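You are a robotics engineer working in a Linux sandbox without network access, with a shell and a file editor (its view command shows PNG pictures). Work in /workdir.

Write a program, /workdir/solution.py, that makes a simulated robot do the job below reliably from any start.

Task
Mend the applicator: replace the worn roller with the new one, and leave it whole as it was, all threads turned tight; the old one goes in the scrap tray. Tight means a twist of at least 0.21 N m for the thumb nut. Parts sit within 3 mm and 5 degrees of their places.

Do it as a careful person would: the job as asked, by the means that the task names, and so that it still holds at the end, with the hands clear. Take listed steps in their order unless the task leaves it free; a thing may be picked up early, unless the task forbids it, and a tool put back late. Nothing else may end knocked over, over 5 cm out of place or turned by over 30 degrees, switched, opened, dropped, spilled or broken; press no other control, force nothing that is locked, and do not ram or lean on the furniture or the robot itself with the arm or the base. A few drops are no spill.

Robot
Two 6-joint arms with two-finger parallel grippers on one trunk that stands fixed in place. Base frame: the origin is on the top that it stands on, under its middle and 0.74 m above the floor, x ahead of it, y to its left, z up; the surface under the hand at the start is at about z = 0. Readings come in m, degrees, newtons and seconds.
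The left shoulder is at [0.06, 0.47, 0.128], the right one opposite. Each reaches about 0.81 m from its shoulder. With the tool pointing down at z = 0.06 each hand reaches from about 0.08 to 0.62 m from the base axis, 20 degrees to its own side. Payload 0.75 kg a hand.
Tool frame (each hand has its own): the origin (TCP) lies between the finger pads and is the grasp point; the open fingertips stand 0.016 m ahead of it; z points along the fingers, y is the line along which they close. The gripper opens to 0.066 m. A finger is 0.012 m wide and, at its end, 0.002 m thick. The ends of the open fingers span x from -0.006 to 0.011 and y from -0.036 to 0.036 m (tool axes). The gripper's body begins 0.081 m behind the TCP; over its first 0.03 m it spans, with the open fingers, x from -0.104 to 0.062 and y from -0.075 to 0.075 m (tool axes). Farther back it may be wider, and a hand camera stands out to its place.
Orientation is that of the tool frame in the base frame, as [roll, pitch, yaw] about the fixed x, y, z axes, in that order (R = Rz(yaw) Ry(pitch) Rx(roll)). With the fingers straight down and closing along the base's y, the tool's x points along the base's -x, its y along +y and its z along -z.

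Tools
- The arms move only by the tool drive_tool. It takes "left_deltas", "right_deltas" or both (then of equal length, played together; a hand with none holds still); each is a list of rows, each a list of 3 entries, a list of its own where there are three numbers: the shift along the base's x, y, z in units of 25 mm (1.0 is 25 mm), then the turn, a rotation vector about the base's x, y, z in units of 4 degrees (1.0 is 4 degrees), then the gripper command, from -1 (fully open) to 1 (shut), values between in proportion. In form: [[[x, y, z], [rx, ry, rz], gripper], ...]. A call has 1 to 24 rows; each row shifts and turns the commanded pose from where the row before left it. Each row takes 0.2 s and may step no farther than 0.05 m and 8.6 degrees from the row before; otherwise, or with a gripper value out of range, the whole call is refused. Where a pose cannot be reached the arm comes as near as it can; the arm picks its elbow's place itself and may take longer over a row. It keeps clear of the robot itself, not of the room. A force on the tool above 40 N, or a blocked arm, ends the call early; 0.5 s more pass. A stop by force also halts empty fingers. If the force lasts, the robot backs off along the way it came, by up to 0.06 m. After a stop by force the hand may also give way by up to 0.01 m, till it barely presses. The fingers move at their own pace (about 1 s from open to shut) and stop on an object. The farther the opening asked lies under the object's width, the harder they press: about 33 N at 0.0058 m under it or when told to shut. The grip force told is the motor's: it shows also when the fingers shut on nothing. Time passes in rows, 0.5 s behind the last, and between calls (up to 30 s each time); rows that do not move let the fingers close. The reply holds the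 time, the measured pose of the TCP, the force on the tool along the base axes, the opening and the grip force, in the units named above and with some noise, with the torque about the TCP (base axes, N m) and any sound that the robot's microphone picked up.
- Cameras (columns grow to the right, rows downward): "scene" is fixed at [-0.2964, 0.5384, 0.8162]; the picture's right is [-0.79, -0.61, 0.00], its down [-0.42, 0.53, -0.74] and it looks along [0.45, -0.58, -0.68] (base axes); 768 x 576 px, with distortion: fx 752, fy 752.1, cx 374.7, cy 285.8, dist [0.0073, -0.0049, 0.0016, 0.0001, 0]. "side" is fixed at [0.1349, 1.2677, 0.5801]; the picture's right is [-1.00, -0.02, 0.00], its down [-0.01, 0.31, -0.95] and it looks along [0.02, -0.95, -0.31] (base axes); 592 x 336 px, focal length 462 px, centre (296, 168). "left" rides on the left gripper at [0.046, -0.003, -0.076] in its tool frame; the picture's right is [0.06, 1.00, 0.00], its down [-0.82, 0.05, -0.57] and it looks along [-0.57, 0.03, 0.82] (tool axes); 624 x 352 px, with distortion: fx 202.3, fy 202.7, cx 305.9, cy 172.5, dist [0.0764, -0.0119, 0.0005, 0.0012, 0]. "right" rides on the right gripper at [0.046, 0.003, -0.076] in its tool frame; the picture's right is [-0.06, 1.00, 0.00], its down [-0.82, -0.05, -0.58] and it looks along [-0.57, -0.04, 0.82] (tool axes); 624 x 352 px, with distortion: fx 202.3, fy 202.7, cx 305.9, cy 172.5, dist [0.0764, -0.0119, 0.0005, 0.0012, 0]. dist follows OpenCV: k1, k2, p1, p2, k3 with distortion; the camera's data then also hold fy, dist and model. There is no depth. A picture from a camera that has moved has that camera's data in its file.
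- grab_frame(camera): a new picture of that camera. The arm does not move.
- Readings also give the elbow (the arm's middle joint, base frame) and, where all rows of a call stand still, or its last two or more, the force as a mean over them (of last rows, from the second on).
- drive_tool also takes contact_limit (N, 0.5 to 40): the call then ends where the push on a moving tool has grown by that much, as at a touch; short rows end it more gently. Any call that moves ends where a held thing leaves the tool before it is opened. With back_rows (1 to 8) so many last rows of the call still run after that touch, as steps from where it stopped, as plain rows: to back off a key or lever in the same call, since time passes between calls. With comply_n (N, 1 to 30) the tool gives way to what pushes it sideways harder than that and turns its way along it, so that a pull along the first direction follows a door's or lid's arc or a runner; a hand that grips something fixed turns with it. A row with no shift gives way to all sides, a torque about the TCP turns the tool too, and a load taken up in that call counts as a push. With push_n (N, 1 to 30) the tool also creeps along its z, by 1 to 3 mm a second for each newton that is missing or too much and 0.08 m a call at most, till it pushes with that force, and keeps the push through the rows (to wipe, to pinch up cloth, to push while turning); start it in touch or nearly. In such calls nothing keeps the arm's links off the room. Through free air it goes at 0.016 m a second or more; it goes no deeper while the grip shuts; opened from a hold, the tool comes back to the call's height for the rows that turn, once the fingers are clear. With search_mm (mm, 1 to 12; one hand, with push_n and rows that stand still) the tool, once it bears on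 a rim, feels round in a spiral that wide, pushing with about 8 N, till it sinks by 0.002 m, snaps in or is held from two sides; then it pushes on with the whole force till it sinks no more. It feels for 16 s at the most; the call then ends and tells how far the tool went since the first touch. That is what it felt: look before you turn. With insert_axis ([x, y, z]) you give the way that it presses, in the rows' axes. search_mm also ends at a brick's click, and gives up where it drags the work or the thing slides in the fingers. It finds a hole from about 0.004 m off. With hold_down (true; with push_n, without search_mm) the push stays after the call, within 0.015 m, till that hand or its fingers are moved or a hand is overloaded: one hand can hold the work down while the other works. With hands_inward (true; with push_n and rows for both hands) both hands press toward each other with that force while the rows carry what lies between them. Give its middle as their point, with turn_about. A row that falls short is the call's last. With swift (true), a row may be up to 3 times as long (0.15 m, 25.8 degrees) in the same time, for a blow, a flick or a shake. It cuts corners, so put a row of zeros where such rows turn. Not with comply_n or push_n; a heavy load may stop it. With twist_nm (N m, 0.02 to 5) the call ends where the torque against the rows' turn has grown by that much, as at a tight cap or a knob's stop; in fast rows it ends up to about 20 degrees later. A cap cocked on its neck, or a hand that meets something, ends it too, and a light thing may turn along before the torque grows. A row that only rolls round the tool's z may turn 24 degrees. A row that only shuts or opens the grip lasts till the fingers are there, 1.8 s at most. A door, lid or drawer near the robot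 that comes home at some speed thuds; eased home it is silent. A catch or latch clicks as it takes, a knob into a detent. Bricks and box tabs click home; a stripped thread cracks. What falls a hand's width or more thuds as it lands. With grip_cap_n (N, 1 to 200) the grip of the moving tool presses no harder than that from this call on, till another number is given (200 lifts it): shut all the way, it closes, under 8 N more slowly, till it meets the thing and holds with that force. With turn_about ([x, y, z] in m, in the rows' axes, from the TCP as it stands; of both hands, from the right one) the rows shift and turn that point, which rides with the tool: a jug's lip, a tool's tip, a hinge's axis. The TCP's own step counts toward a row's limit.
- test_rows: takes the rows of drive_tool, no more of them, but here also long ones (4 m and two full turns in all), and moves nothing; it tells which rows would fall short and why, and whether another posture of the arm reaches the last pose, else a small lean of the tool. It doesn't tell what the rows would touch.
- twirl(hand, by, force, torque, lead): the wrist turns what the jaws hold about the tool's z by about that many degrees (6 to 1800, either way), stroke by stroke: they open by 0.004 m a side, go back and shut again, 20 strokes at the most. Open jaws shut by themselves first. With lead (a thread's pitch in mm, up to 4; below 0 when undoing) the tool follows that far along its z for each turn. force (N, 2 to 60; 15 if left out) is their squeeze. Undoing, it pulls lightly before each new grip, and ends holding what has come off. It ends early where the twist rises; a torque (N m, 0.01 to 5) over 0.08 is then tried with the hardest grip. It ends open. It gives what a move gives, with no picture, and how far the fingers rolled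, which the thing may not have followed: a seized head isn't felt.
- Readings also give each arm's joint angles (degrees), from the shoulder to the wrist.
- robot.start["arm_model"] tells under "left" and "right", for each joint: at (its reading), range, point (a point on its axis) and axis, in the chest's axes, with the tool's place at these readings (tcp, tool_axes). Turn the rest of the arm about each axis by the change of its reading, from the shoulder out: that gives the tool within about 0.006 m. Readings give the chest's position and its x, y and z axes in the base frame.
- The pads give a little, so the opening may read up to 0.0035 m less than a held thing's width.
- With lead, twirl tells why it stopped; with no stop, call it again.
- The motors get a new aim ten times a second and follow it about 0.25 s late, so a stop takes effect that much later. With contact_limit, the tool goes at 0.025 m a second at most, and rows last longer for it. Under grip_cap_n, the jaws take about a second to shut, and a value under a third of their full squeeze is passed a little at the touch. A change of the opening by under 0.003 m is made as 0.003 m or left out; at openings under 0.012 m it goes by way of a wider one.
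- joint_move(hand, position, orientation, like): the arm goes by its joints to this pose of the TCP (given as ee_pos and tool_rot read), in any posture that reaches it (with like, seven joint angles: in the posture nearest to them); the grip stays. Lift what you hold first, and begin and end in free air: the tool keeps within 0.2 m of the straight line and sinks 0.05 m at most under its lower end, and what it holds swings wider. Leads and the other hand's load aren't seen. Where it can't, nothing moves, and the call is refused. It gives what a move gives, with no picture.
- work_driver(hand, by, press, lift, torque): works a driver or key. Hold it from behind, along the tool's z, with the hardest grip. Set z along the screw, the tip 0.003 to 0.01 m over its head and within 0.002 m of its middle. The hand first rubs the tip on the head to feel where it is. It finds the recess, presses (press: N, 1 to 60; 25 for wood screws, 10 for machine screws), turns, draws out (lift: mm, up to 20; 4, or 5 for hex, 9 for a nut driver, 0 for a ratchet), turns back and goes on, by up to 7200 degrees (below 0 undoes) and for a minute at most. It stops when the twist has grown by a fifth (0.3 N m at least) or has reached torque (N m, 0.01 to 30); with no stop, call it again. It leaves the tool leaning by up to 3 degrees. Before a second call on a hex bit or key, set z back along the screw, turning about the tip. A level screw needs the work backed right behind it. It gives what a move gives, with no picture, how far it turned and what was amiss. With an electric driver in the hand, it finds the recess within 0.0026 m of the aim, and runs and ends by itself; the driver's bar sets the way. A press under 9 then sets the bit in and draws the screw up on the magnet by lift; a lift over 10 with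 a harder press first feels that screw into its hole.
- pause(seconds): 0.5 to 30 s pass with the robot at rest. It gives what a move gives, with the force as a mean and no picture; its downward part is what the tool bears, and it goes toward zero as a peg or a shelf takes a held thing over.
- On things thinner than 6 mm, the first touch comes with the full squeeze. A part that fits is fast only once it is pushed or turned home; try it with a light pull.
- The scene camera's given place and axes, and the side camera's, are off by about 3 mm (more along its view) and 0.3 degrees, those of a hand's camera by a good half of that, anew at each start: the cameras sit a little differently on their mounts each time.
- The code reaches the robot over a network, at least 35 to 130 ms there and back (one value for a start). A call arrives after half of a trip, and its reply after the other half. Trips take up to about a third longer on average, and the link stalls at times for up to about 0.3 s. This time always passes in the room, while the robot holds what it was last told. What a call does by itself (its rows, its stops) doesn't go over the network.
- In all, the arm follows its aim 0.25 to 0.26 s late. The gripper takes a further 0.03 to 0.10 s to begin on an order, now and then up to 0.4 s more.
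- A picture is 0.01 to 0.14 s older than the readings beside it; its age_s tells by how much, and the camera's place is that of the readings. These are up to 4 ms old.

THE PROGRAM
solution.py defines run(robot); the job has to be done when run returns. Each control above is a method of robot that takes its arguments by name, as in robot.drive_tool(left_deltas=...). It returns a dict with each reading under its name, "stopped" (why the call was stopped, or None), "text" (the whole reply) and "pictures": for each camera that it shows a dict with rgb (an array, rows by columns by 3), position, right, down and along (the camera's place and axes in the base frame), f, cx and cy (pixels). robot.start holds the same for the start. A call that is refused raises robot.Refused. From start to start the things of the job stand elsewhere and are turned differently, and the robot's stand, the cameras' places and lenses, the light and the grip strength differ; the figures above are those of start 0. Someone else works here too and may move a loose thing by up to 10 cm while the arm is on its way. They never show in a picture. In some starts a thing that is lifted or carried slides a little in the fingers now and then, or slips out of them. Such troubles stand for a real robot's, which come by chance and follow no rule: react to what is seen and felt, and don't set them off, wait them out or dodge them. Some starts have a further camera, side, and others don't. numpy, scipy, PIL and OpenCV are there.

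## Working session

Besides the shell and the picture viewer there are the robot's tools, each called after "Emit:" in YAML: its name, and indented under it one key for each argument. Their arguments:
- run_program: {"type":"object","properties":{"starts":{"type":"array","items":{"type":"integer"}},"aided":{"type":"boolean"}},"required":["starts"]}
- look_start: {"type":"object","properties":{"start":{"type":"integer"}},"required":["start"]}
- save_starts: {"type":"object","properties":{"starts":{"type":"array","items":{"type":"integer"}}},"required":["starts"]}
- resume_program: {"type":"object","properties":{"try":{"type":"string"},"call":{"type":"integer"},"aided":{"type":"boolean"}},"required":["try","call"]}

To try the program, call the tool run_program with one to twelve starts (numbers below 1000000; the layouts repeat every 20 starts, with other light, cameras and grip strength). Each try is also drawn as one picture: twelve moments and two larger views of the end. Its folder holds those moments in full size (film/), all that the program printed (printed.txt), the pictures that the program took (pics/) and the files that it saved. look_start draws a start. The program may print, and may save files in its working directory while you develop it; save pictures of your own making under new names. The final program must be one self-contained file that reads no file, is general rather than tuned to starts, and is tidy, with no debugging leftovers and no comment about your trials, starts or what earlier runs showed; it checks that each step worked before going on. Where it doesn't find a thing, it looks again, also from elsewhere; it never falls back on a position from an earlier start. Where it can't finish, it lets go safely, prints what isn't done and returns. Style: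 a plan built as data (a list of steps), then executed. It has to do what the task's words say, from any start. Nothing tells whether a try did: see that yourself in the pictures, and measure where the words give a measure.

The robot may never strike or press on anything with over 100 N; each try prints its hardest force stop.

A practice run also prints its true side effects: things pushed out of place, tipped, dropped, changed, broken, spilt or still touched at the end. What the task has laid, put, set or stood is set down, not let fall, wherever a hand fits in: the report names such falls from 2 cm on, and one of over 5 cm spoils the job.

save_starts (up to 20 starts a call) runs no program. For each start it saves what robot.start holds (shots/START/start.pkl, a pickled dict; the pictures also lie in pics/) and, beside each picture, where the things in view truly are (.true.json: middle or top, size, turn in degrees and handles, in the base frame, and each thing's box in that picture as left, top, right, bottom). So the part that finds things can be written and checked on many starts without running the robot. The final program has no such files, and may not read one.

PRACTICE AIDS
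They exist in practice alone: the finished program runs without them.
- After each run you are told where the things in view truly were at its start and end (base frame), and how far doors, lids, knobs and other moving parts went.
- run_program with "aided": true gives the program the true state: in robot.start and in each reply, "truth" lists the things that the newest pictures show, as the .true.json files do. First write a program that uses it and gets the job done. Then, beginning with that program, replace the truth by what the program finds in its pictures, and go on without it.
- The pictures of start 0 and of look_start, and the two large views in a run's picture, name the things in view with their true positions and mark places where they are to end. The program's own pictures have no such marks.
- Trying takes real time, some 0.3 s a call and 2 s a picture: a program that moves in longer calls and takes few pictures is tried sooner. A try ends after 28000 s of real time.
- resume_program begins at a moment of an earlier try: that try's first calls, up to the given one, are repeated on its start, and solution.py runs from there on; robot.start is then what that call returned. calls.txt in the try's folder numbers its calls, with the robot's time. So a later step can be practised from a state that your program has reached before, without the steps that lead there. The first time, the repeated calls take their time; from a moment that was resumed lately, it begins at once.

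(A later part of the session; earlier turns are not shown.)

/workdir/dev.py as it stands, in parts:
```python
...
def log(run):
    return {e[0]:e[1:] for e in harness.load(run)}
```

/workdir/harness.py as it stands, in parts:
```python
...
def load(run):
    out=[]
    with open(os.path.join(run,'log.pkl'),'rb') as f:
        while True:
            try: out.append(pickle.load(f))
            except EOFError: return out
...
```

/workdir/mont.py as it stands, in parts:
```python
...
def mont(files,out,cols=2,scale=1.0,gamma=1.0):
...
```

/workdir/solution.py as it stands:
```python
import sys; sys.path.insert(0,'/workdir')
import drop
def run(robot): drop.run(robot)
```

```bash
cd /workdir && ls runs | tr '\n' ' '; echo; for d in runs/01[0-4]_*; do [ -f $d/log.txt ] && grep -n -A1 "left the tool" $d/log.txt | grep -E "slipped" | sed "s|^|$d |" | cut -c1-170; done; echo; for d in runs/01[0-4]_*; do [ -f $d/log.txt ] && grep -E "is not where it was" $d/log.txt | head -1| sed "s|^|$d |" | cut -c1-170; done
```

```text
002_start0 003_start0 004_start0 005_start0 005_start10 006_start0 007_start0 008_start0 009_start0 010_start0 010_start1 010_start2 010_start3 011_start0 011_start1 011_start10 011_start15 011_start2 011_start3 011_start4 011_start5 011_start6 011_start7 011_start8 011_start9 012_start0 012_start1 012_start2 012_start3 013_start0 013_start1 013_start11 013_start12 013_start13 013_start14 013_start15 013_start16 013_start17 013_start5 013_start6 013_start9 014_start20 014_start21 014_start22 014_start23 014_start24 014_start25 014_start26 014_start27 014_start28 014_start30 014_start38 014_start39 
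runs/011_start0 30-[50 94] T: unscrew the first thumb nut and lay it aside: the first nut slipped out of the fingers
runs/011_start4 140-[233 332] T: slide the new roller onto the free pin: the new roller slipped out of the fingers
runs/011_start4 175-[283 380] T: put the side plate back: the side plate slipped out of the fingers
runs/013_start1 178-[318 414] T: put the side plate back: the side plate slipped out of the fingers
runs/013_start16 118-[207 291] T: put the worn roller in the scrap tray: the worn roller slipped out of the fingers
runs/014_start22 103-[185 276] T: pre: the worn roller slipped out of the fingers
runs/014_start22 152-[246 374] T: x: the new roller slipped out of the fingers
runs/014_start26 77-[147 235] T: lift the side plate off and lay it aside: the side plate slipped out of the fingers

runs/011_start0 [329 426] T: screw the first thumb nut on tight: the first nut is not where it was
runs/011_start4 [189 280] T: put the worn roller in the scrap tray: the worn roller is not where it was
runs/011_start7 [474 598] T: screw the second thumb nut on tight: the second nut is not where it was
runs/013_start15 [214 316] T: slide the new roller onto the free pin: the new roller is not where it was
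runs/013_start5 [217 300] T: put the worn roller in the scrap tray: the worn roller is not where it was
runs/014_start20 [212 302] T: x: the worn roller is not where it was
runs/014_start21 [207 299] T: x: the side plate is not where it was
runs/014_start23 [216 329] T: x: the first nut is not where it was
runs/014_start27 [185 272] T: x: the first nut is not where it was
runs/014_start28 [208 346] T: x: the new roller is not where it was
runs/014_start30 [276 373] T: x: the first nut is not where it was
runs/014_start38 [208 286] T: x: the second nut is not where it was
```

```bash
cd /workdir && cat harness.py fake.py; cat geo0.py | head -60; python3 - <<'E'
import json
print(json.dumps(json.load(open('shots/0/pics/'+[f for f in __import__('os').listdir('shots/0/pics') if 'scene.true' in f][0])))[:3000])
E
```

```text
"""dev only: logs all calls, replays an earlier log up to a call."""
import pickle, zlib, numpy as np, time, traceback, os
np.set_printoptions(suppress=True,linewidth=200,precision=4)
def load(run):
    out=[]
    with open(os.path.join(run,'log.pkl'),'rb') as f:
        while True:
            try: out.append(pickle.load(f))
            except EOFError: return out
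class Proxy:
    def __init__(s,robot,replay=None,upto=0):
        s.robot=robot; s.Refused=robot.Refused if robot else RuntimeError; s.f=open('log.pkl','wb') if robot else None
        s.old=load(replay)[:upto+1] if replay else []
        s.start=s.old[0][2] if s.old else robot.start
        s.n=0; s.save(('start',{},s.start)); s.last=s.start; s.truth=s.start.get('truth')
    def save(s,e):
        if s.f: pickle.dump(e,s.f); s.f.flush()
    def __getattr__(s,name):
        def call(**kw):
            s.n+=1
            if s.n<len(s.old):
                n,k,r=s.old[s.n]
                assert n==name,(s.n,n,name)
                kw=k
            else:
                if s.robot is None: raise SystemExit('end of log')
                try: r=getattr(s.robot,name)(**kw)
                except s.Refused as e: r=str(e)
            s.save((name,kw,r))
            if isinstance(r,str): raise s.Refused(r)
            s.last=r
            if r.get('truth'): s.truth=r['truth']
            return r
        return call
    def replaying(s): return s.n+1<len(s.old)
    def tell(s,*names):
        t=s.truth['things'] if isinstance(s.truth,dict) else s.truth
        print('   truth',[(x['name'],x['centre'],x['yaw'],x['tilt']) for x in t if 'centre' in x and any(n in x['name'] for n in names)])
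def extra(r):
    import re
    return ' | '.join(l for l in r['text'].split('\n') if not re.match(r'(left_|right_(ee|tool|force|wrist|width|grip|joint|elbow)|chest|clock)',l))
"""dev only: crude stand-in robot (no physics) for logic tests."""
import pickle, json, glob, sys, os, numpy as np, cv2
from lib import *
import lib
T_=TINT_MEAN.astype(float); tot=3.15*np.exp(T_[:,0]); S=tot-.15; G=(S+2*T_[:,2]*tot)/3; RB=S-G
COL=np.c_[(RB+T_[:,1]*tot)/2,G,(RB-T_[:,1]*tot)/2]*[170,160,130]
class Refused(Exception): pass
class Fake:
    Refused=Refused
    def __init__(s,n,drop=None):
        s.s0=pickle.load(open(f'/workdir/shots/{n}/start.pkl','rb')); s.t=0; s.drop=drop
        T=[x for f in glob.glob(f'/workdir/shots/{n}/pics/*.true.json') for x in json.load(open(f))['things'] if 'centre' in x]
        get=lambda name:[x for x in T if x['name']==name and (name!='roller' or x['centre'][2]<.04)]
        W=pose((*get('side plate')[0]['centre'][:2],0)); s.frame=Body(FRAME,W)
        tr=get('scrap tray'); tr=upright((*tr[0]['centre'][:2],0),tr[0]['yaw']+90) if tr else pose((.2,.215,0))
        s.parts=[Part('side plate',PLATE,W@pose((0,0,PLATE_SEAT))),Part('thumb nut',NUT,W@pose((0,-STUD_Y,NUT_SEAT))),Part('thumb nut',NUT,W@pose((0,STUD_Y,NUT_SEAT))),
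          Part('worn roller',WORN_ROLLER,W@pose((0,-PIN_Y,ROLLER_SEAT))),Part('roller',ROLLER,W@pose((0,PIN_Y,ROLLER_SEAT))),Part('roller',ROLLER,pose((*get('roller')[0]['centre'][:2],0))),Part('scrap tray',TRAY,tr)]
        for p in s.parts: p.turns=-15. if p.kind is NUT else None
        s.fixed=[Body(TRUNK,pose())]+[Body(ARM_BASE,pose((.06,y,0))) for y in(.47,-.47)]+[Body([block('brown',0,.2,(0,.2),(-.6,.6))],pose((.41,0,0)))]
        s.h={}
        for side in('left','right'):
            h=s.h[side]=type('H',(),{})(); h.chain=Chain(s.s0,side); h.w=.066; h.load=None; h.T=0; h.F=0
            h.read=h.cmd=pose(s.s0[side+'_ee_pos'],Rotation.from_euler('xyz',s.s0[side+'_tool_rot'],degrees=True).as_matrix())
            h.mount=inverse(h.read)@stated_pose(s.s0['pictures'][side]); h.off=np.random.default_rng(n).normal(size=6)*[1,.5,.5,1.5,1.5,1.5]
        s.start=dict(s.s0,**s.reply(('left','right')))
    def true(s,h): return h.chain.place(h.chain.solve(h.read)+h.off)[0]
    def render(s,cam):
        pic=dict(s.s0['pictures'][cam]); L=Lens(pic); h=s.h.get(cam)
        C=s.true(h)@h.mount if h else stated_pose(pic)
        px=np.mgrid[0:L.size[0],0:L.size[1]].transpose(2,1,0).reshape(-1,2)
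        key='rays'+cam
        if key not in s.__dict__: s.__dict__[key]=L.rays(px)
        rays=s.__dict__[key]@C[:3,:3].T
        d,t,o=cast([s.frame]+s.parts+s.fixed,C[:3,3],rays); sp=C[:3,3]+rays*d[:,None]
        t[(o<0)&((sp[:,0]<-.15)|(d>3))]=TINT_NUMBER['dark']
        im=COL[t].reshape(L.size[1],L.size[0],3).astype(np.float32)
        if h:
            h.width=h.w
            for side in(-1,1): cv2.fillPoly(im,[np.rint(16*L.project(carry(inverse(h.mount),Hand.finger(h,side,np.arange(0,6,.125))))).astype(np.int32)],COL[TINT_NUMBER['dark']].tolist(),shift=4)
        pic['rgb']=np.clip(cv2.GaussianBlur(im,(0,0),.7)+np.random.normal(0,1.5,im.shape),0,255).astype(np.uint8); return pic
    def reply(s,cams=(),stopped=None):
        r=dict(stopped=stopped,text='',clock=round(s.t,1),pictures={c:s.render(c) for c in cams})
        if len(cams)==2: r['pictures']['scene']=s.s0['pictures']['scene']
        r['truth']=[dict(name=p.name,centre=carry(p.pose,(0,0,p.kind.size[2]/2)),yaw=round(yaw_of(p.pose),1),tilt=round(tilt_of(p.pose),1)) for p in s.parts]
        for k,h in s.h.items():
            q=np.insert(h.chain.solve(h.read)*h.chain.signs,2,0)
            r.update({k+'_ee_pos':h.read[:3,3],k+'_tool_rot':Rotation.from_matrix(h.read[:3,:3]).as_euler('xyz',degrees=True),k+'_joint angles':q,k+'_width':round(h.w,4),k+'_force':[0,0,round(h.F,1)],k+'_wrist_torque':[0,0,round(h.T,2)]})
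        return r
    def grab_frame(s,camera): return s.reply((camera,))
    def joint_move(s,hand,position,orientation,like):
        h=s.h[hand]; h.read=h.cmd=pose(position,Rotation.from_euler('xyz',orientation,degrees=True).as_matrix()); s.t+=3; return s.reply()
    def drive_tool(s,left_deltas=None,right_deltas=None,twist_nm=None,push_n=None):
        side='left' if left_deltas else 'right'; h=s.h[side]; rows=left_deltas or right_deltas; s.t+=.6; stopped=None
        assert 0<len(rows)<=24
        for sh,tu,g in rows:
            st=np.r_[np.array(sh)*.025,np.array(tu)*4]; s.t+=.2; roll=abs(unit(st[3:])@h.cmd[:3,2])>.999
            assert np.linalg.norm(st[:3])<=.05 and np.linalg.norm(st[3:])<=(24 if roll else 8.6) and abs(g)<=1,st
            want=(1-g)*.033; T=s.true(h)
            if h.load and want>h.w: h.load=None; s.t+=.5
            if not h.load:
                h.w=want
                for p in s.parts[:-1]:
                    c=carry(inverse(T)@p.pose,(0,0,p.kind.hold))
                    if want<p.kind.size[0] and np.linalg.norm(c)<.012:
                        h.load=p; h.w=p.kind.size[0]-.002; s.t+=.8
                        if p.turns is None: p.pose=pose(-c[1]*T[:3,1])@p.pose
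                        h.held=inverse(T)@p.pose
            q0=h.chain.solve(h.read); h.cmd=h.read=shifted(h.cmd,st); h.F=h.T=0; q=h.chain.solve(h.read); p=h.load
            if abs(q[5]-q0[5])>60 or abs(q[5])>175.5 or q[2]<5: print('!! FAKE joint trouble',q0.round(),q.round())
            if p and p.kind is NUT and p.turns is None and push_n and abs(p.pose[2,3]-STUD_TOP)<.003: p.turns=2180.; p.pose=pose((*s.frame.pose[:2,3]+(0,np.sign(p.pose[1,3]+.15)*STUD_Y),0))
            if p and p.turns is not None:
                p.turns+=q0[5]-q[5]; p.pose=pose((*p.pose[:2,3],NUT_SEAT+max(p.turns,0)/360*THREAD_PITCH)); h.T=max(0,-p.turns*.022)*(q[5]>q0[5])
                dz=s.true(h)[2,3]-(p.pose[2,3]-h.held[2,3]*-1)
                dz=(s.true(h)@h.held)[2,3]-p.pose[2,3]
                if p.turns>2180.5: p.turns=None; h.held=inverse(s.true(h))@p.pose
                elif dz>.002: h.read=raised(h.read,.002-dz); h.F=-3600*(dz-.002)
                if twist_nm and h.T>twist_nm: stopped='the torque grew'; p.turns=-6; h.T=.13; break
            elif p:
                p.pose=s.true(h)@h.held
                fl=.004*lies_in(p,s.parts[-1])
                if p.pose[2,3]<fl and tilt_of(p.pose)<20: h.F=3600*(fl-p.pose[2,3]); h.read=raised(h.read,fl-p.pose[2,3]); p.pose=s.true(h)@h.held
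                if s.drop and s.drop(s,h,p): h.load=None; h.w=0; stopped='the thing left the tool'; break
            pts=carry(s.true(h),gripper_points(h.w))
            for b in [s.frame]+s.parts+s.fixed:
                if b is not p and b.distance(pts).min()<-.003: print('!! FAKE touch',getattr(b,'name','fixed'),side,(s.true(h)[:3,3]*1e3).round(),round(b.distance(pts).min()*1e3))
        if push_n or stopped: h.cmd=h.read
        return s.reply(stopped=stopped)
if __name__=='__main__':
    import dev
    d='/tmp/f'+sys.argv[1]; os.system(f'rm -rf {d}; mkdir {d}'); os.chdir(d)
    for n in sys.argv[1:]: dev.run(Fake(int(n)),save=False)
from lib import *
import pickle
P0=dict(bx0=-0.047,bx1=0.139,by=0.158,bz=0.010,fz=0.016,fx0=-0.0255,fx1=0.1325,fy0=-0.14,fy1=0.14,fa=0.028,fb=-0.08,fc=0.02,fd=0.06,
  lx0=-0.046,lx1=-0.031,ly0=-0.075,ly1=0.075,hx=0.088,hy=-0.03,hr=0.038,hz=0.066,flr=0.045,flz=0.02,cr=0.012,cz=0.074,tx=0.021,tw=0.012,ty=0.182,tz=0.003,
  pw=0.02,pl=0.135,hole=0.0052,nr=0.015,nh=0.0045,rr=0.021)
def model(p):
    class P: pass
    P.__dict__; g=type('g',(),p)
    fixed=[block('board',0,g.bz,(g.bx0,g.bx1),(-g.by,g.by)),
      Solid('grey',g.bz,g.fz,corners=np.array([(g.fx0,g.fy0),(g.fa,g.fy0),(g.fx1,g.fb),(g.fx1,g.fc),(g.fd,g.fy1),(g.fx0,g.fy1)])),
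      block('yellow',g.bz,g.bz+2e-4,(g.lx0,g.lx1),(g.ly0,g.ly1)),
      Solid('blue',g.fz,g.flz,(g.hx,g.hy),g.flr),Solid('blue',g.flz,g.hz,(g.hx,g.hy),g.hr),Solid('dark',g.hz,g.cz,(g.hx,g.hy),g.cr),
      block('board',0,g.tz,(g.tx-g.tw,g.tx+g.tw),(-g.ty,g.ty)),
      Solid('orange',0.019,0.075,(0,0.06),g.rr),Solid('brass',0.019,0.075,(0,0),0.0105,sharp=False),Solid('brown',0.019,0.075,(0,-0.06),0.021,sharp=False),
      Solid('steel',g.fz,0.078,(0,0.115),0.008,sharp=False),Solid('steel',g.fz,0.078,(0,-0.115),0.008,sharp=False),
      block('blue',0.078,0.088,(-g.pw,g.pw),(-g.pl,g.pl))]
    fixed+=[mark('hole',0.088,(0,y),g.hole) for y in (-0.06,0,0.06)]
    for y in (-0.115,0.115): fixed+=[Solid('dark',0.088,0.106,(0,y),g.nr),mark('hole',0.106,(0,y),g.nh)]
    return fixed
def hidden_open():
    m=np.zeros((352,624),np.uint8)
    cv2.fillPoly(m,[np.array([(0,170),(100,165),(244,124),(251,148),(185,352),(0,352)]),np.array([(624,150),(540,148),(374,116),(368,142),(455,352),(624,352)])],1)
    return m
def draw(v,bodies,others=[],scale=2,reach=2):
    im=np.clip(v.rgb*170,0,255).astype(np.uint8)[...,::-1]
    im=cv2.resize(im,None,fx=scale,fy=scale,interpolation=cv2.INTER_CUBIC)
    pts,n,a,b=v.outline(bodies,others)
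    if len(pts):
        px=v.pixels(pts); f,s=v.edges(px,n,a,b,reach)
        for p,q,w in zip(px,f,s):
            c=(0,255,0) if w>0.08 and np.linalg.norm(p-q)<1 else (0,0,255)
            cv2.circle(im,tuple(np.rint(((p+0.5)*scale-0.5)*16).astype(int)),12,c,-1,cv2.LINE_AA,4)
    return im
if __name__=='__main__':
    from mont import mont
    import time
    log=pickle.load(open('runs/002_start0/log.pkl','rb'))
    ims=[]
    for r in log[:8]:
        pic=r['pictures']['right']; v=View(pic,stated_pose(pic),hidden_open())
        b=[Body(model(P0),pose((0.18,-0.15,0)))]
        c0=v.camera; t=time.time()
        f=v.fit(b,[],pose(c0[:3,3]+[0,0,-0.03]),[.008]*3+[3.5]*3,by_camera=True)
        print(f.edges,round(f.share,2),np.round(f.doubt*[1e3,1e3,1e3,1,1,1],2),np.round((v.camera[:3,3]-c0[:3,3])*1e3,1),np.round(turn_vector(v.camera[:3,:3]@c0[:3,:3].T),2),round(time.time()-t,2))
        ims.append(draw(v,b)[:560,150:1100])
    mont(ims[:6],'view/m.png',2,0.85)
{"time_s": 0.0, "things": [{"name": "side plate", "centre": [0.18, -0.15, 0.083], "size": [0.27, 0.04, 0.01], "yaw": -90.0, "tilt": 0, "foot_top_z": [0.078, 0.088], "box": [338, 221, 468, 325]}, {"name": "roller", "centre": [0.18, -0.09, 0.047], "size": [0.042, 0.042, 0.056], "yaw": -90.0, "tilt": 0, "foot_top_z": [0.019, 0.075], "box": [368, 293, 397, 329]}, {"name": "brass guide", "centre": [0.18, -0.15, 0.047], "size": [0.021, 0.021, 0.056], "yaw": -90.0, "tilt": 0, "foot_top_z": [0.019, 0.075], "box": [399, 278, 414, 302]}, {"name": "roller", "centre": [0.332, 0.112, 0.028], "size": [0.042, 0.042, 0.056], "yaw": 179.0, "tilt": 0, "foot_top_z": [0.0, 0.056], "box": [191, 324, 227, 371]}, {"name": "thumb nut", "centre": [0.18, -0.035, 0.097], "size": [0.031, 0.031, 0.018], "yaw": -90.0, "tilt": 0, "foot_top_z":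 [0.088, 0.106], "box": [347, 289, 370, 311]}, {"name": "thumb nut", "centre": [0.18, -0.265, 0.097], "size": [0.031, 0.031, 0.018], "yaw": -90.0, "tilt": 0, "foot_top_z": [0.088, 0.106], "box": [441, 211, 461, 229]}, {"name": "worn roller", "centre": [0.18, -0.21, 0.047], "size": [0.042, 0.042, 0.056], "yaw": -90.0, "tilt": 0, "foot_top_z": [0.019, 0.075], "box": [415, 252, 443, 285]}, {"name": "scrap tray", "top": [0.2, 0.215, 0.004], "size": [0.12, 0.11], "yaw": -90.0}, {"name": "taped stock carton", "centre": [0.53, 0.36, 0.05], "size": [0.3, 0.26, 0.1], "yaw": -92.0, "tilt": 0, "foot_top_z": [0.0, 0.1], "box": [-22, 253, 125, 422]}, {"name": "leaflet", "centre": [0.507, -0.101, 0.133], "size": [0.42, 0.193, 0.265], "yaw": -82.0, "tilt": 0, "foot_top_z": [0.0, 0.265], "box": [77, 38, 346, 335]}, {"name": "scrap tray", "centre": [0.2, 0.215, 0.018], "size": [0.13, 0.12, 0.035], "yaw": -90.0, "tilt": 0, "foot_top_z": [0.0, 0.035], "box": [152, 388, 290, 512]}]}
```

```bash
cd /workdir && cat > t12.py <<'E'
import dev, numpy as np, sys, re
for run,n in (('011_start0',50),('011_start4',233),('011_start4',283),('013_start1',318),('013_start16',207),('014_start22',185),('014_start22',246),('014_start26',147)):
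    L=dev.log('runs/'+run)
    print('##',run,n)
    for k in range(n-4,n+1):
        name,kw,r=L[k]
        if name=='grab_frame': print(k,'pic'); continue
        side='left' if 'left_deltas' in kw else 'right'; rows=kw.get(side+'_deltas',[])
        print(k,side[0],len(rows),(np.sum([x[0] for x in rows],0)*25).round(0),'t',r['clock'],(np.array(r[side+'_ee_pos'])*1e3).round(0),'w',r[side+'_width'],r[side+'_grip_force'],(r['stopped'] or '')[:40])
    for k in range(n,n+14):
        if k in L and L[k][0]=='grab_frame':
            t=L[k][2].get('truth'); t=t['things'] if isinstance(t,dict) else t
            print('  ',k,[(x['name'][:6],(np.array(x['centre'])*1e3).round().astype(int).tolist(),x['tilt']) for x in t if 'centre' in x and x['name'] in('side plate','thumb nut','roller','worn roller')]); break
E
python3 t12.py
```

```text
## 011_start0 50
46 r 2 [0. 0. 4.] t 84.6 [ 184. -264.  124.] w 0.0292 33.0 
47 r 24 [153. -76.  20.] t 90.2 [ 334. -337.  147.] w 0.0292 32.8 
48 r 7 [ 32. -14. -54.] t 92.3 [ 371. -352.   97.] w 0.0281 32.6 
49 pic
50 r 3 [ -0.   0. -50.] t 94.2 [ 370. -351.   48.] w 0.0 25.8 stopped in row 3 (right hand): the held 
   57 [('side p', [180, -150, 83], 0), ('roller', [180, -90, 47], 0), ('roller', [332, 112, 28], 0), ('thumb ', [180, -35, 97], 0), ('thumb ', [354, -353, 9], 0), ('worn r', [180, -210, 47], 0)]
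## 011_start4 233
229 r 1 [0. 0. 0.] t 327.8 [91.  7. 41.] w 0.0399 32.9 
230 r 1 [0. 0. 7.] t 328.6 [90.  6. 42.] w 0.0399 32.6 
231 r 1 [0. 1. 6.] t 329.3 [90.  3. 44.] w 0.0399 33.1 
232 r 1 [0. 4. 5.] t 330.1 [91.  8. 52.] w 0.0399 32.6 
233 r 13 [  92. -225.   90.] t 332.5 [116. -51. 165.] w 0.0 19.8 stopped in row 7 (right hand): the held 
   236 [('side p', [14, -189, 5], 0), ('roller', [180, -90, 47], 0), ('roller', [81, 8, 28], 0), ('thumb ', [75, -236, 9], 0), ('thumb ', [74, -310, 9], 0), ('worn r', [185, 176, 32], 0)]
## 011_start4 283
279 r 1 [0. 0. 0.] t 376.3 [  20. -192.   15.] w 0.0398 33.2 
280 r 1 [0. 0. 7.] t 377.1 [  21. -194.   16.] w 0.0398 32.9 
281 r 1 [-0.  2.  6.] t 377.9 [  21. -195.   19.] w 0.0398 32.9 
282 r 1 [-0.  3.  4.] t 378.6 [  21. -192.   24.] w 0.0408 0.2 
283 r 12 [165.  34. 106.] t 380.2 [  20. -192.   66.] w 0.0 23.8 stopped in row 2 (right hand): the held 
   290 [('side p', [21, -195, 5], 0), ('roller', [180, -90, 47], 0), ('roller', [180, -209, 47], 0), ('thumb ', [75, -236, 9], 0), ('thumb ', [74, -310, 9], 0), ('worn r', [185, 176, 32], 0)]
## 013_start1 318
314 r 1 [0. 0. 7.] t 409.1 [  17. -141.   15.] w 0.0399 33.0 
315 r 1 [-1.  3.  6.] t 409.9 [  18. -144.   16.] w 0.0399 33.1 
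316 r 1 [-1.  5.  6.] t 410.7 [  18. -138.   21.] w 0.0399 32.6 
317 r 1 [-1.  1.  1.] t 411.6 [  17. -138.   22.] w 0.0399 33.5 
318 r 11 [171. -22.  99.] t 414.0 [ 132. -150.  139.] w 0.0 25.8 stopped in row 9 (right hand): the held 
   325 [('side p', [62, -131, 11], 14), ('roller', [180, -90, 47], 0), ('roller', [180, -210, 47], 0), ('thumb ', [-82, -60, 9], 0), ('thumb ', [264, -365, 9], 0), ('worn r', [239, 128, 32], 0)]
## 013_start16 207
203 pic
204 l 1 [0. 0. 0.] t 287.7 [ 79. -75.  35.] w 0.0399 32.8 
205 l 1 [0. 0. 7.] t 288.4 [ 79. -73.  35.] w 0.0399 32.8 
206 l 1 [-0. -2.  6.] t 289.2 [ 79. -76.  45.] w 0.0399 32.5 
207 l 22 [137. 216.  60.] t 291.3 [ 104. -110.  158.] w 0.0 25.8 stopped in row 7 (left hand): the held t
   213 [('side p', [259, -478, 5], 0), ('roller', [180, -90, 47], 0), ('roller', [74, -242, 28], 0), ('thumb ', [298, -429, 9], 0), ('thumb ', [260, -370, 9], 0), ('worn r', [62, -188, 21], 90)]
## 014_start22 185
181 r 1 [-0.  0. 10.] t 270.1 [ 183. -213.  131.] w 0.041 33.0 
182 r 1 [-1. -0.  4.] t 270.9 [ 182. -213.  135.] w 0.041 33.2 
183 r 12 [-180.   52.  -26.] t 274.2 [   4. -158.  117.] w 0.0407 31.7 
184 pic
185 r 3 [  1.   1. -50.] t 275.6 [   4. -158.  112.] w 0.0 24.4 stopped in row 1 (right hand): the held 
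   192 [('side p', [82, -189, 5], 0), ('roller', [180, -90, 47], 0), ('roller', [247, 54, 28], 0), ('thumb ', [262, -440, 9], 0), ('thumb ', [262, -369, 9], 0), ('worn r', [-50, -73, 28], 180)]
## 014_start22 246
242 pic
243 r 1 [0. 0. 0.] t 370.4 [161.  72.  44.] w 0.0407 33.1 
244 r 1 [0. 0. 7.] t 371.2 [161.  70.  46.] w 0.0407 32.7 
245 r 1 [0. 2. 5.] t 371.9 [161.  73.  56.] w 0.0407 32.7 
246 r 15 [  17. -294.   76.] t 373.8 [161.  65. 151.] w 0.0 26.0 stopped in row 5 (right hand): the held 
   253 [('side p', [82, -189, 5], 0), ('roller', [180, -90, 47], 0), ('roller', [203, 79, 21], 90), ('thumb ', [262, -440, 9], 0), ('thumb ', [262, -369, 9], 0), ('worn r', [-50, -73, 28], 180)]
## 014_start26 147
143 r 1 [ 1.  1. 10.] t 230.1 [ 180. -148.  101.] w 0.0399 31.0 
144 r 1 [ 1.  1. 10.] t 230.9 [ 180. -148.  110.] w 0.0399 30.1 
145 r 1 [1. 1. 8.] t 231.7 [ 181. -148.  118.] w 0.0399 30.9 
146 r 1 [0. 1. 2.] t 232.4 [ 182. -148.  123.] w 0.0399 30.6 
147 r 11 [-199.  -41.  -45.] t 234.7 [  94. -166.  139.] w 0.0 23.8 stopped in row 5 (right hand): the held 
   154 [('side p', [113, -150, 20], 90), ('roller', [180, -90, 47], 0), ('roller', [83, -213, 28], 0), ('thumb ', [304, -354, 9], 0), ('thumb ', [244, -380, 9], 0), ('worn r', [180, -210, 47], 0)]
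```

```bash
cd /workdir && cat mont.py && cat > t13.py <<'E'
import dev, numpy as np, cv2
from mont import mont
ims=[]
for s in (20,21,23,24,25,26,27,28,30):
    L=dev.log(f'runs/014_start{s}')
    ks=[k for k in L if k and L[k][0]=='grab_frame' and L[k][1]['camera']=='scene']
    im=L[ks[-1]][2]['pictures']['scene']['rgb'][60:420,230:710,::-1].copy()
    cv2.putText(im,f'{s} {ks[-1]}',(5,20),0,.7,(0,0,255),2); ims.append(im)
mont(ims,'view/m.png',3,1.0)
E
python3 t13.py
```

```text
import sys,cv2,numpy as np,glob,os
def mont(files,out,cols=2,scale=1.0,gamma=1.0):
    ims=[]
    for f in files:
        im=cv2.imread(f) if isinstance(f,str) else f
        if gamma!=1: im=(255*(im/255.)**gamma).astype(np.uint8)
        im=cv2.resize(im,None,fx=scale,fy=scale,interpolation=cv2.INTER_CUBIC if scale>1 else cv2.INTER_AREA)
        if isinstance(f,str): cv2.putText(im,os.path.basename(f),(5,15),0,0.5,(0,255,255),1)
        ims.append(im)
    h=max(i.shape[0] for i in ims); w=max(i.shape[1] for i in ims)
    rows=(len(ims)+cols-1)//cols
    M=np.zeros((rows*h,cols*w,3),np.uint8)
    for k,i in enumerate(ims): M[k//cols*h:k//cols*h+i.shape[0],k%cols*w:k%cols*w+i.shape[1]]=i
    cv2.imwrite(out,M)
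if __name__=='__main__':
    mont(sys.argv[4:],sys.argv[1],int(sys.argv[2]),float(sys.argv[3]))
```

View /workdir/view/m.png

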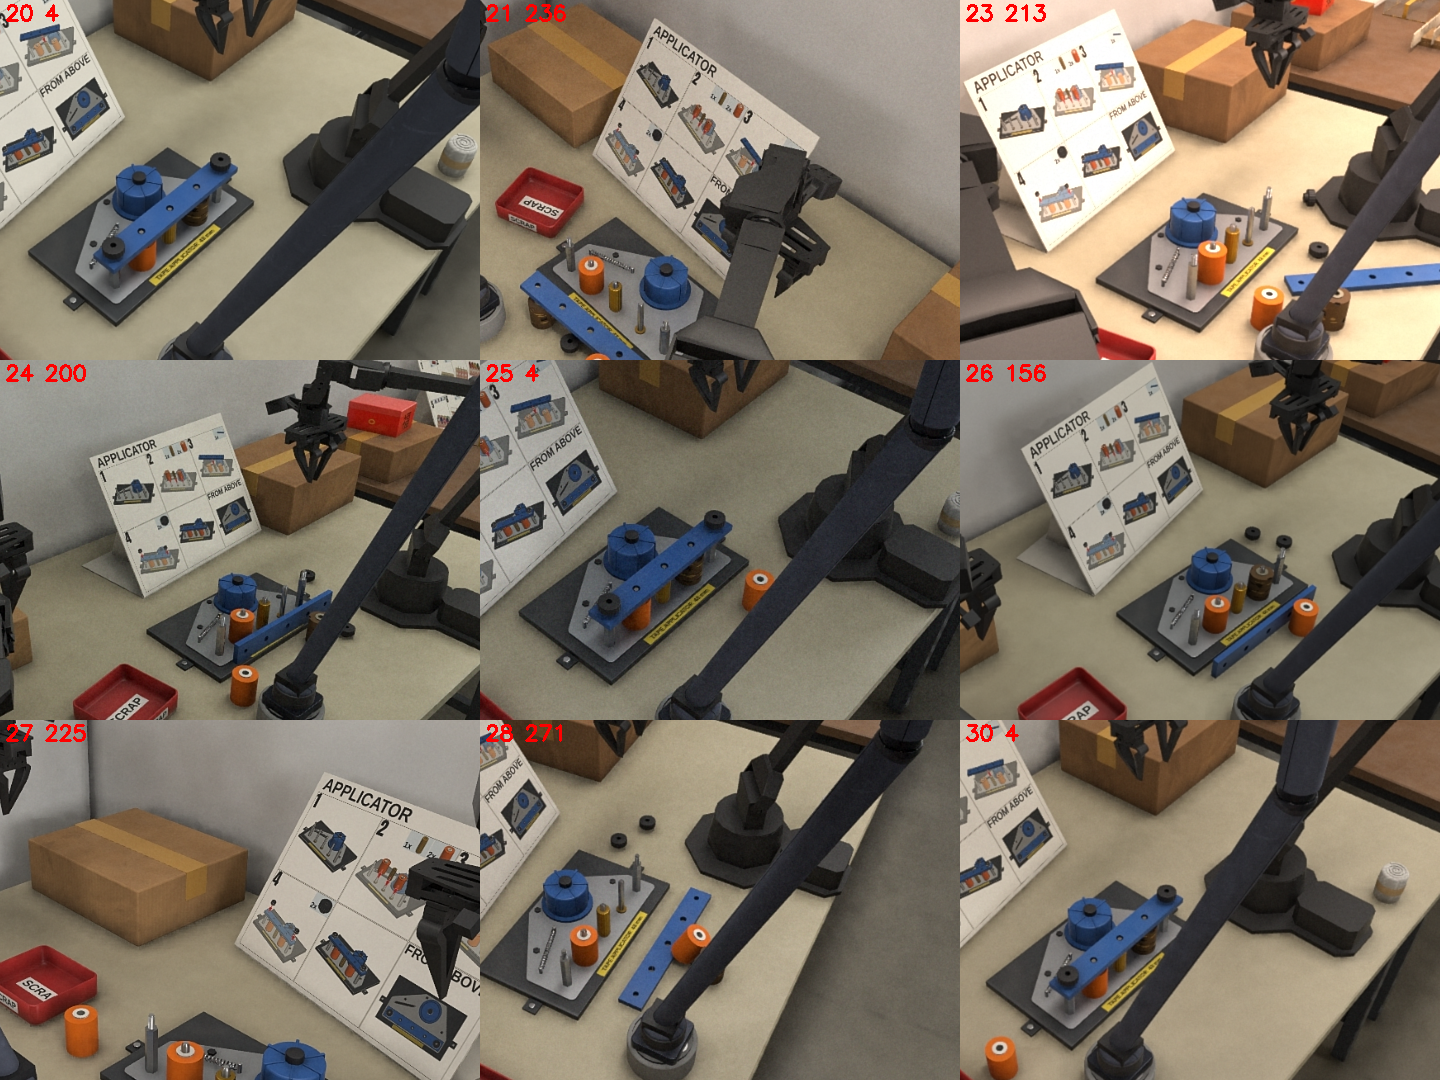

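```bash
cd /workdir && head -c 2500 runs/009_start0/printed.txt; echo; cat runs/009_start0/solution.py | head -40; cat > t13.py <<'E'
import dev, numpy as np, cv2
from mont import mont
ims=[]
for s,n in ((27,185),(27,191),(20,208),(21,203),(24,198),(28,208),(25,213),(38,214)):
    L=dev.log(f'runs/014_start{s}')
    im=list(L[n][2]['pictures'].values())[0]['rgb'][...,::-1].copy()
    cv2.putText(im,f'{s} {n}',(5,20),0,.7,(0,0,255),2); ims.append(im)
mont(ims,'view/m.png',2,1.0)
E
python3 t13.py
```

```text
{'stopped': None, 'text': 'every row is in reach', 'every row is in reach': '', 'pictures': {}}
right (0.072, -0.067) lean 0 yaw -62 every row is in reach
right (0.072, -0.067) lean 0 yaw -32 every row is in reach
right (0.072, -0.067) lean 0 yaw -2 every row is in reach
right (0.072, -0.067) lean 0 yaw 28 every row is in reach
right (0.072, -0.067) lean 0 yaw 58 every row is in reach
right (0.072, -0.067) lean 0 yaw 88 every row is in reach
right (0.072, -0.067) lean 0 yaw 118 every row is in reach
right (0.072, -0.067) lean 0 yaw 148 right hand would fall short: row 4 (row 4: the arm would meet the robot's body; short by 0.051 m and 0.0 degrees; no clear posture reaches the last pose from here; it does with the tool turned by [-3.0, 15.0, 0.0] degrees about the base axes)
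right (0.072, -0.067) lean 0 yaw 178 every row is in reach
right (0.072, -0.067) lean 0 yaw 208 every row is in reach
right (0.072, -0.067) lean 0 yaw 238 every row is in reach
right (0.072, -0.067) lean 15 yaw -62 every row is in reach
right (0.072, -0.067) lean 15 yaw -32 every row is in reach
right (0.072, -0.067) lean 15 yaw -2 every row is in reach
right (0.072, -0.067) lean 15 yaw 28 every row is in reach
right (0.072, -0.067) lean 15 yaw 58 every row is in reach
right (0.072, -0.067) lean 15 yaw 88 every row is in reach
right (0.072, -0.067) lean 15 yaw 118 every row is in reach
right (0.072, -0.067) lean 15 yaw 148 every row is in reach
right (0.072, -0.067) lean 15 yaw 178 every row is in reach
right (0.072, -0.067) lean 15 yaw 208 every row is in reach
right (0.072, -0.067) lean 15 yaw 238 right hand would fall short: row 2 (row 2: joint 6 at its end (1 is at the shoulder); short by 0.001 m and 5.0 degrees; another posture of the arm reaches the last pose)
right (0.086, 0.009) lean 0 yaw -63 right hand would fall short: row 4 (row 4: the arm would meet the robot's body; short by 0.011 m and 0.0 degrees; no clear posture reaches the last pose from here; it does with the tool turned by [-14.0, 27.0, 0.0] degrees about the base axes)
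right (0.086, 0.009) lean 0 yaw -33 every row is in reach
right (0.086, 0.009) lean 0 yaw -3 every row is in reach
right (0.086, 0.009) lean 0 yaw 27 every row is in reach
right (0.086, 0.009) lean 0 yaw 57 every row is in reach
right (0.086, 0.009) lean 0 yaw 87 right hand would fall short: row 4 (row 4: the arm would meet the robot's body; short by 0.011 m and 0.0 degrees; no clear posture reaches the last pose from here; it does with the tool turn
import sys; sys.path.insert(0,'/workdir')
import harness, exp4
def run(robot): exp4.run(harness.Proxy(robot))
```

View /workdir/view/m.png

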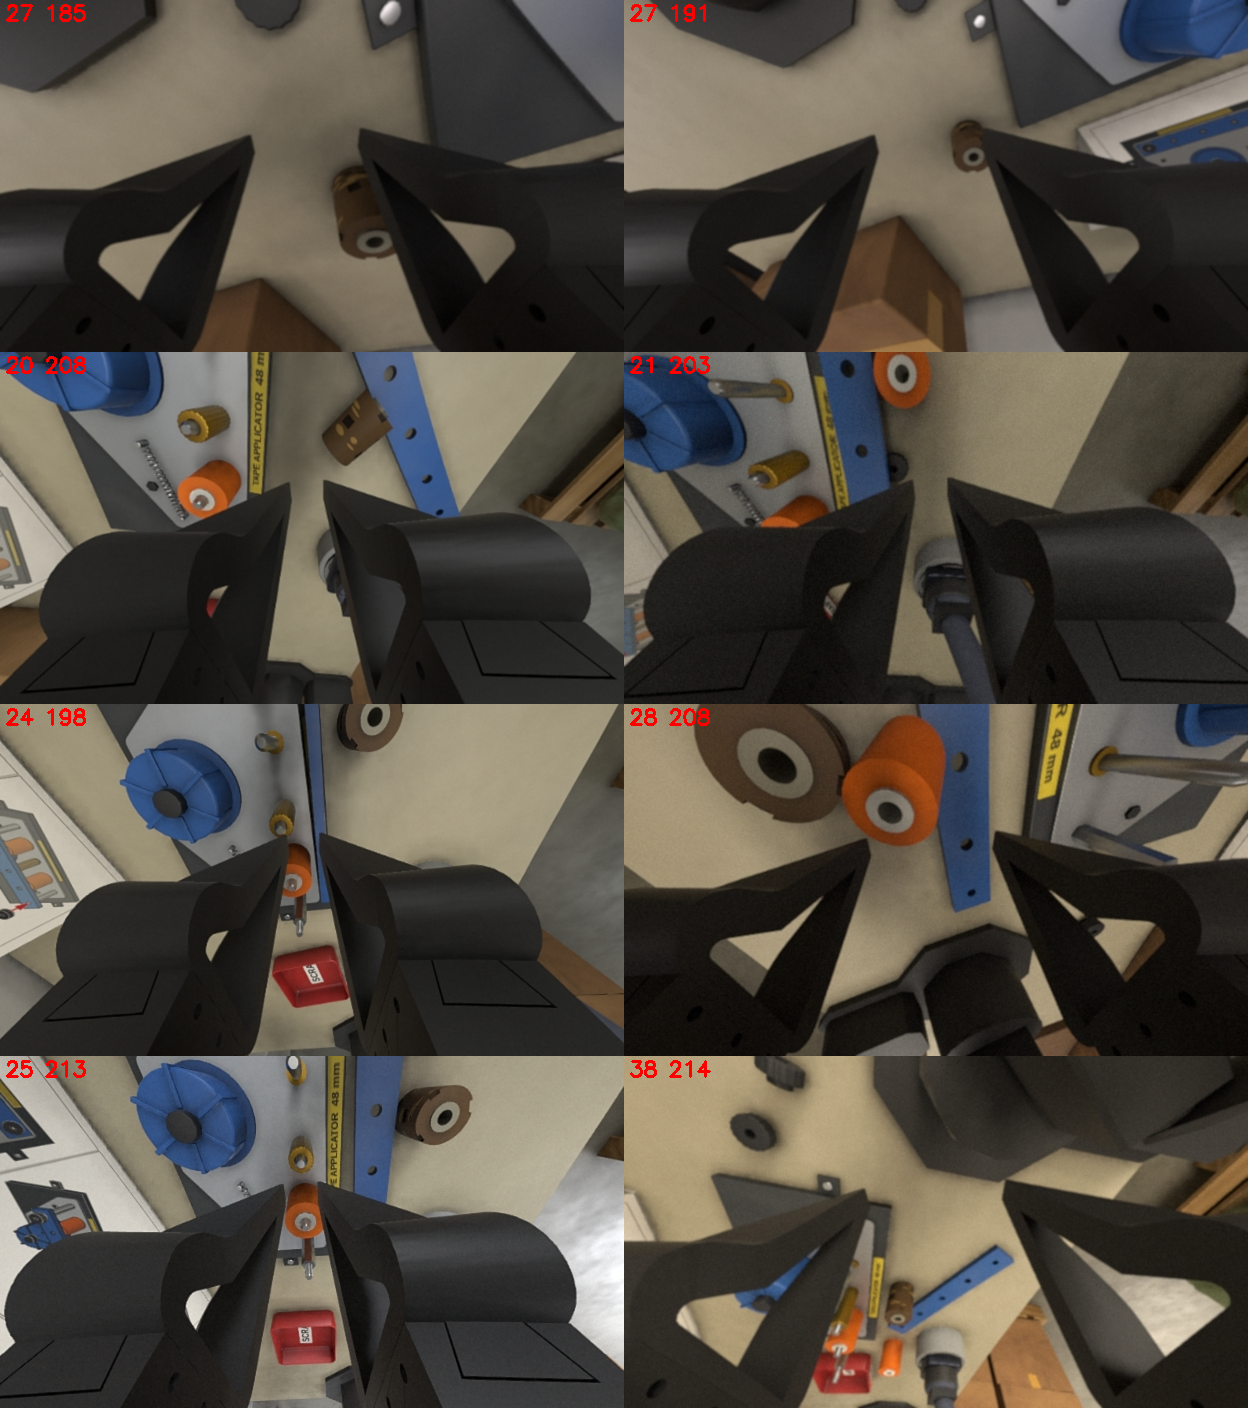

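```bash
cd /workdir && cat t7.py t10.py ed.py exp4.py; cp -r src src_v3; grep -n "=== \|confirm side plate" runs/013_start0/log.txt | head -20; ls runs/013_start0
```

```text
from lib import *
import pickle, geo0, mont, sys
SOL={'frame':FRAME,'trunk':TRUNK,'base':ARM_BASE,'first nut':NUT.solids,'second nut':NUT.solids,'side plate':PLATE.solids,'worn roller':WORN_ROLLER.solids,'sound roller':ROLLER.solids,'new roller':ROLLER.solids,'scrap tray':TRAY.solids}
def case(c):
    v=View(c['pic'],c['camera'],~c['clear'],c['unsteady']); others=[Body(SOL[n],p) for n,p in c['others']]
    return v,others
def crop(v,b,others,scale=5,size=60):
    im=geo0.draw(v,[b],others,scale=scale); p=v.pixels(carry(b.pose,(0,0,b.extent()[2]*0.7)))*scale
    im=cv2.copyMakeBorder(im,600,600,600,600,0); x,y=(p+600).astype(int); s=size*scale
    return im[y-s:y+s,x-s:x+s]
if __name__=='__main__':
    G=pickle.load(open('view/010_start0.pkl','rb'))+pickle.load(open('view/010_start3.pkl','rb'))
    ims=[]
    for c in G:
        if 'roller' in c['name'] and c['n'] in (206,213,219,231,166,196):
            v,o=case(c); b=Body(SOL[c['name']],c['after'])
            f=v.fit([b],o,pose(carry(b.pose,(0,0,.028))),(.003,.003,.003,.5,.5,0)); print(c['n'],c['name'],c['kind'],f.edges,f.share)
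            ims.append(crop(v,b,o,4,75))
    mont.mont(ims[:6],'view/a.png',3)
from lib import *
import pickle, mont, sys
ims=[]
for run,ck in [a.split(':') for a in sys.argv[1:]]:
    job,i,n,_=pickle.load(open(f'runs/{run}/ck{ck}.pkl','rb')); b=job.bench
    im=np.zeros(b.bare.shape+(3,),np.uint8); im[b.elbow_room>0]=(90,60,60); im[b.bare]=(200,200,200)
    for x in b.bodies(): im[x.distance(GRID+0.003*UP)<0]=(0,120,255) if hasattr(x,'name') else (0,160,0)
    im=cv2.resize(im[::-1,::-1],None,fx=2,fy=2,interpolation=cv2.INTER_NEAREST); cv2.putText(im,run+' '+ck,(5,15),0,.5,(0,255,255)); ims.append(im)
mont.mont(ims,'view/b.png',3)
def sub(path, old, new, n=1):
    path='/workdir/src/'+path+'.py'; s=open(path).read()
    assert s.count(old)==n, (path, old, s.count(old))
    open(path,'w').write(s.replace(old,new))
def cut(path, start, end, new):
    path='/workdir/src/'+path+'.py'; s=open(path).read()
    assert s.count(start)==1, (start, s.count(start))
    a=s.index(start); b=s.index(end,a+1) if end else len(s)
    open(path,'w').write(s[:a]+new+s[b:])
from lib import *
from harness import extra
def run(robot):
    H={s:Hand(robot,s) for s in ('left','right')}
    def test(h,goals):
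        rows=[]; c=h.command
        for G in goals:
            d=gap(G,c); c=G; rows.append([(d[:3]/.025).tolist(),(d[3:]/4).tolist(),-1])
        r=robot.test_rows(**{h.side+'_deltas':rows}); return r
    first=True
    for side,p in (('right',(0.072,-0.067)),('right',(0.086,0.009)),('left',(0.086,0.009)),('left',(0.067,0.078)),('right',(0.104,0.036)),('right',(0.02,-0.2)),('right',(0.25,0.06))):
        h=H[side]; q1=np.degrees(np.arctan2(p[1]-h.chain.points[0,1],p[0]-0.06))
        for lean in (0,15):
          for yaw in (q1+np.arange(-150,151,30) if p[0]>0.03 and p[0]<0.2 else [q1]):
            G=fingers_down((*p,0.047),yaw)
            away=unit(np.array([p[0],p[1],0]))
            G=shifted(G,np.r_[0,0,0,np.cross(UP,away)*lean])
            via=fingers_down((0.25,p[1],0.2),(yaw+0)/2)
            r=test(h,[via,pose((0.25,p[1],0.2),G[:3,:3]),raised(G,0.12),G])
            if first: print({k:v for k,v in r.items() if k not in('truth',)}); first=False
            print(side,p,'lean',lean,'yaw',round(yaw),r['text'][:330].replace('\n',' | '))
1:[0 0] === 0 find the applicator (cpu 0)
7:[5 0] === 1 unscrew the first thumb nut and lay it aside (cpu 5)
34:[59 99] === 2 unscrew the second thumb nut and lay it aside (cpu 8)
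63:[121 200] === 3 lift the side plate off and lay it aside (cpu 11)
66:[123 206]   confirm side plate True 301 1.00 ag 0.98 at [ 182.9 -155.7   78.1] d [-0.  -0.   0.1  0.  -0.   0. ] | bel-true [-0.  -0.   0.1] tilt 0.0/0 yaw -0.12/-90.0
69:[127 209]   confirm side plate True 349 0.98 ag 0.97 at [ 182.9 -155.8   78.2] d [-0.  -0.1  0.1  0.  -0.   0. ] | bel-true [-0.  -0.1  0.2] tilt 0.0/0 yaw -0.12/-90.0
80:[145 226]   confirm side plate True 314 1.00 ag 0.98 at [  -3.5 -178.9    0.2] d [ 0.3  0.2  0.2 -0.  -0.   0.2] | bel-true [-0.4  0.8  0.2] tilt 0.0/0 yaw 45.10/-45.0
81:[145 226] === 4 make sure which roller is the worn one (cpu 15)
85:[147 232] === 5 put the worn roller in the scrap tray (cpu 15)
119:[204 295] === 6 slide the new roller onto the free pin (cpu 23)
192:[314 413] === 7 put the side plate back (cpu 40)
195:[316 421]   confirm side plate True 289 1.00 ag 0.99 at [  -3.5 -179.1    1.7] d [-0.  -0.1  1.4  0.  -0.  -0.1] | bel-true [-0.4  0.7  1.7] tilt 0.0/0 yaw 44.99/-45.0
198:[320 424]   confirm side plate True 368 1.00 ag 0.97 at [  -3.6 -178.9    1. ] d [-0.2  0.1 -0.7 -0.1 -0.  -0.1] | bel-true [-0.5  0.8  1. ] tilt 0.1/0 yaw 44.94/-45.0
213:[348 449]   confirm side plate True 322 0.99 ag 0.98 at [ 182.9 -155.5   78. ] d [-0.   0.2  0.  -0.  -0.  -0. ] | bel-true [-0.   0.2  0. ] tilt 0.0/0 yaw -0.16/-90.0
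214:[348 449] === 8 screw the first thumb nut on tight (cpu 45)
247:[418 562] === 9 screw the second thumb nut on tight (cpu 49)
282:[489 671] === 10 take the hands clear and check the result (cpu 54)
calls.txt
cases.pkl
ck0.pkl
ck1.pkl
ck10.pkl
ck11.pkl
ck2.pkl
ck3.pkl
ck4.pkl
ck5.pkl
ck6.pkl
ck7.pkl
ck8.pkl
ck9.pkl
film
film.png
log.pkl
log.txt
pics
printed.txt
solution.py
```

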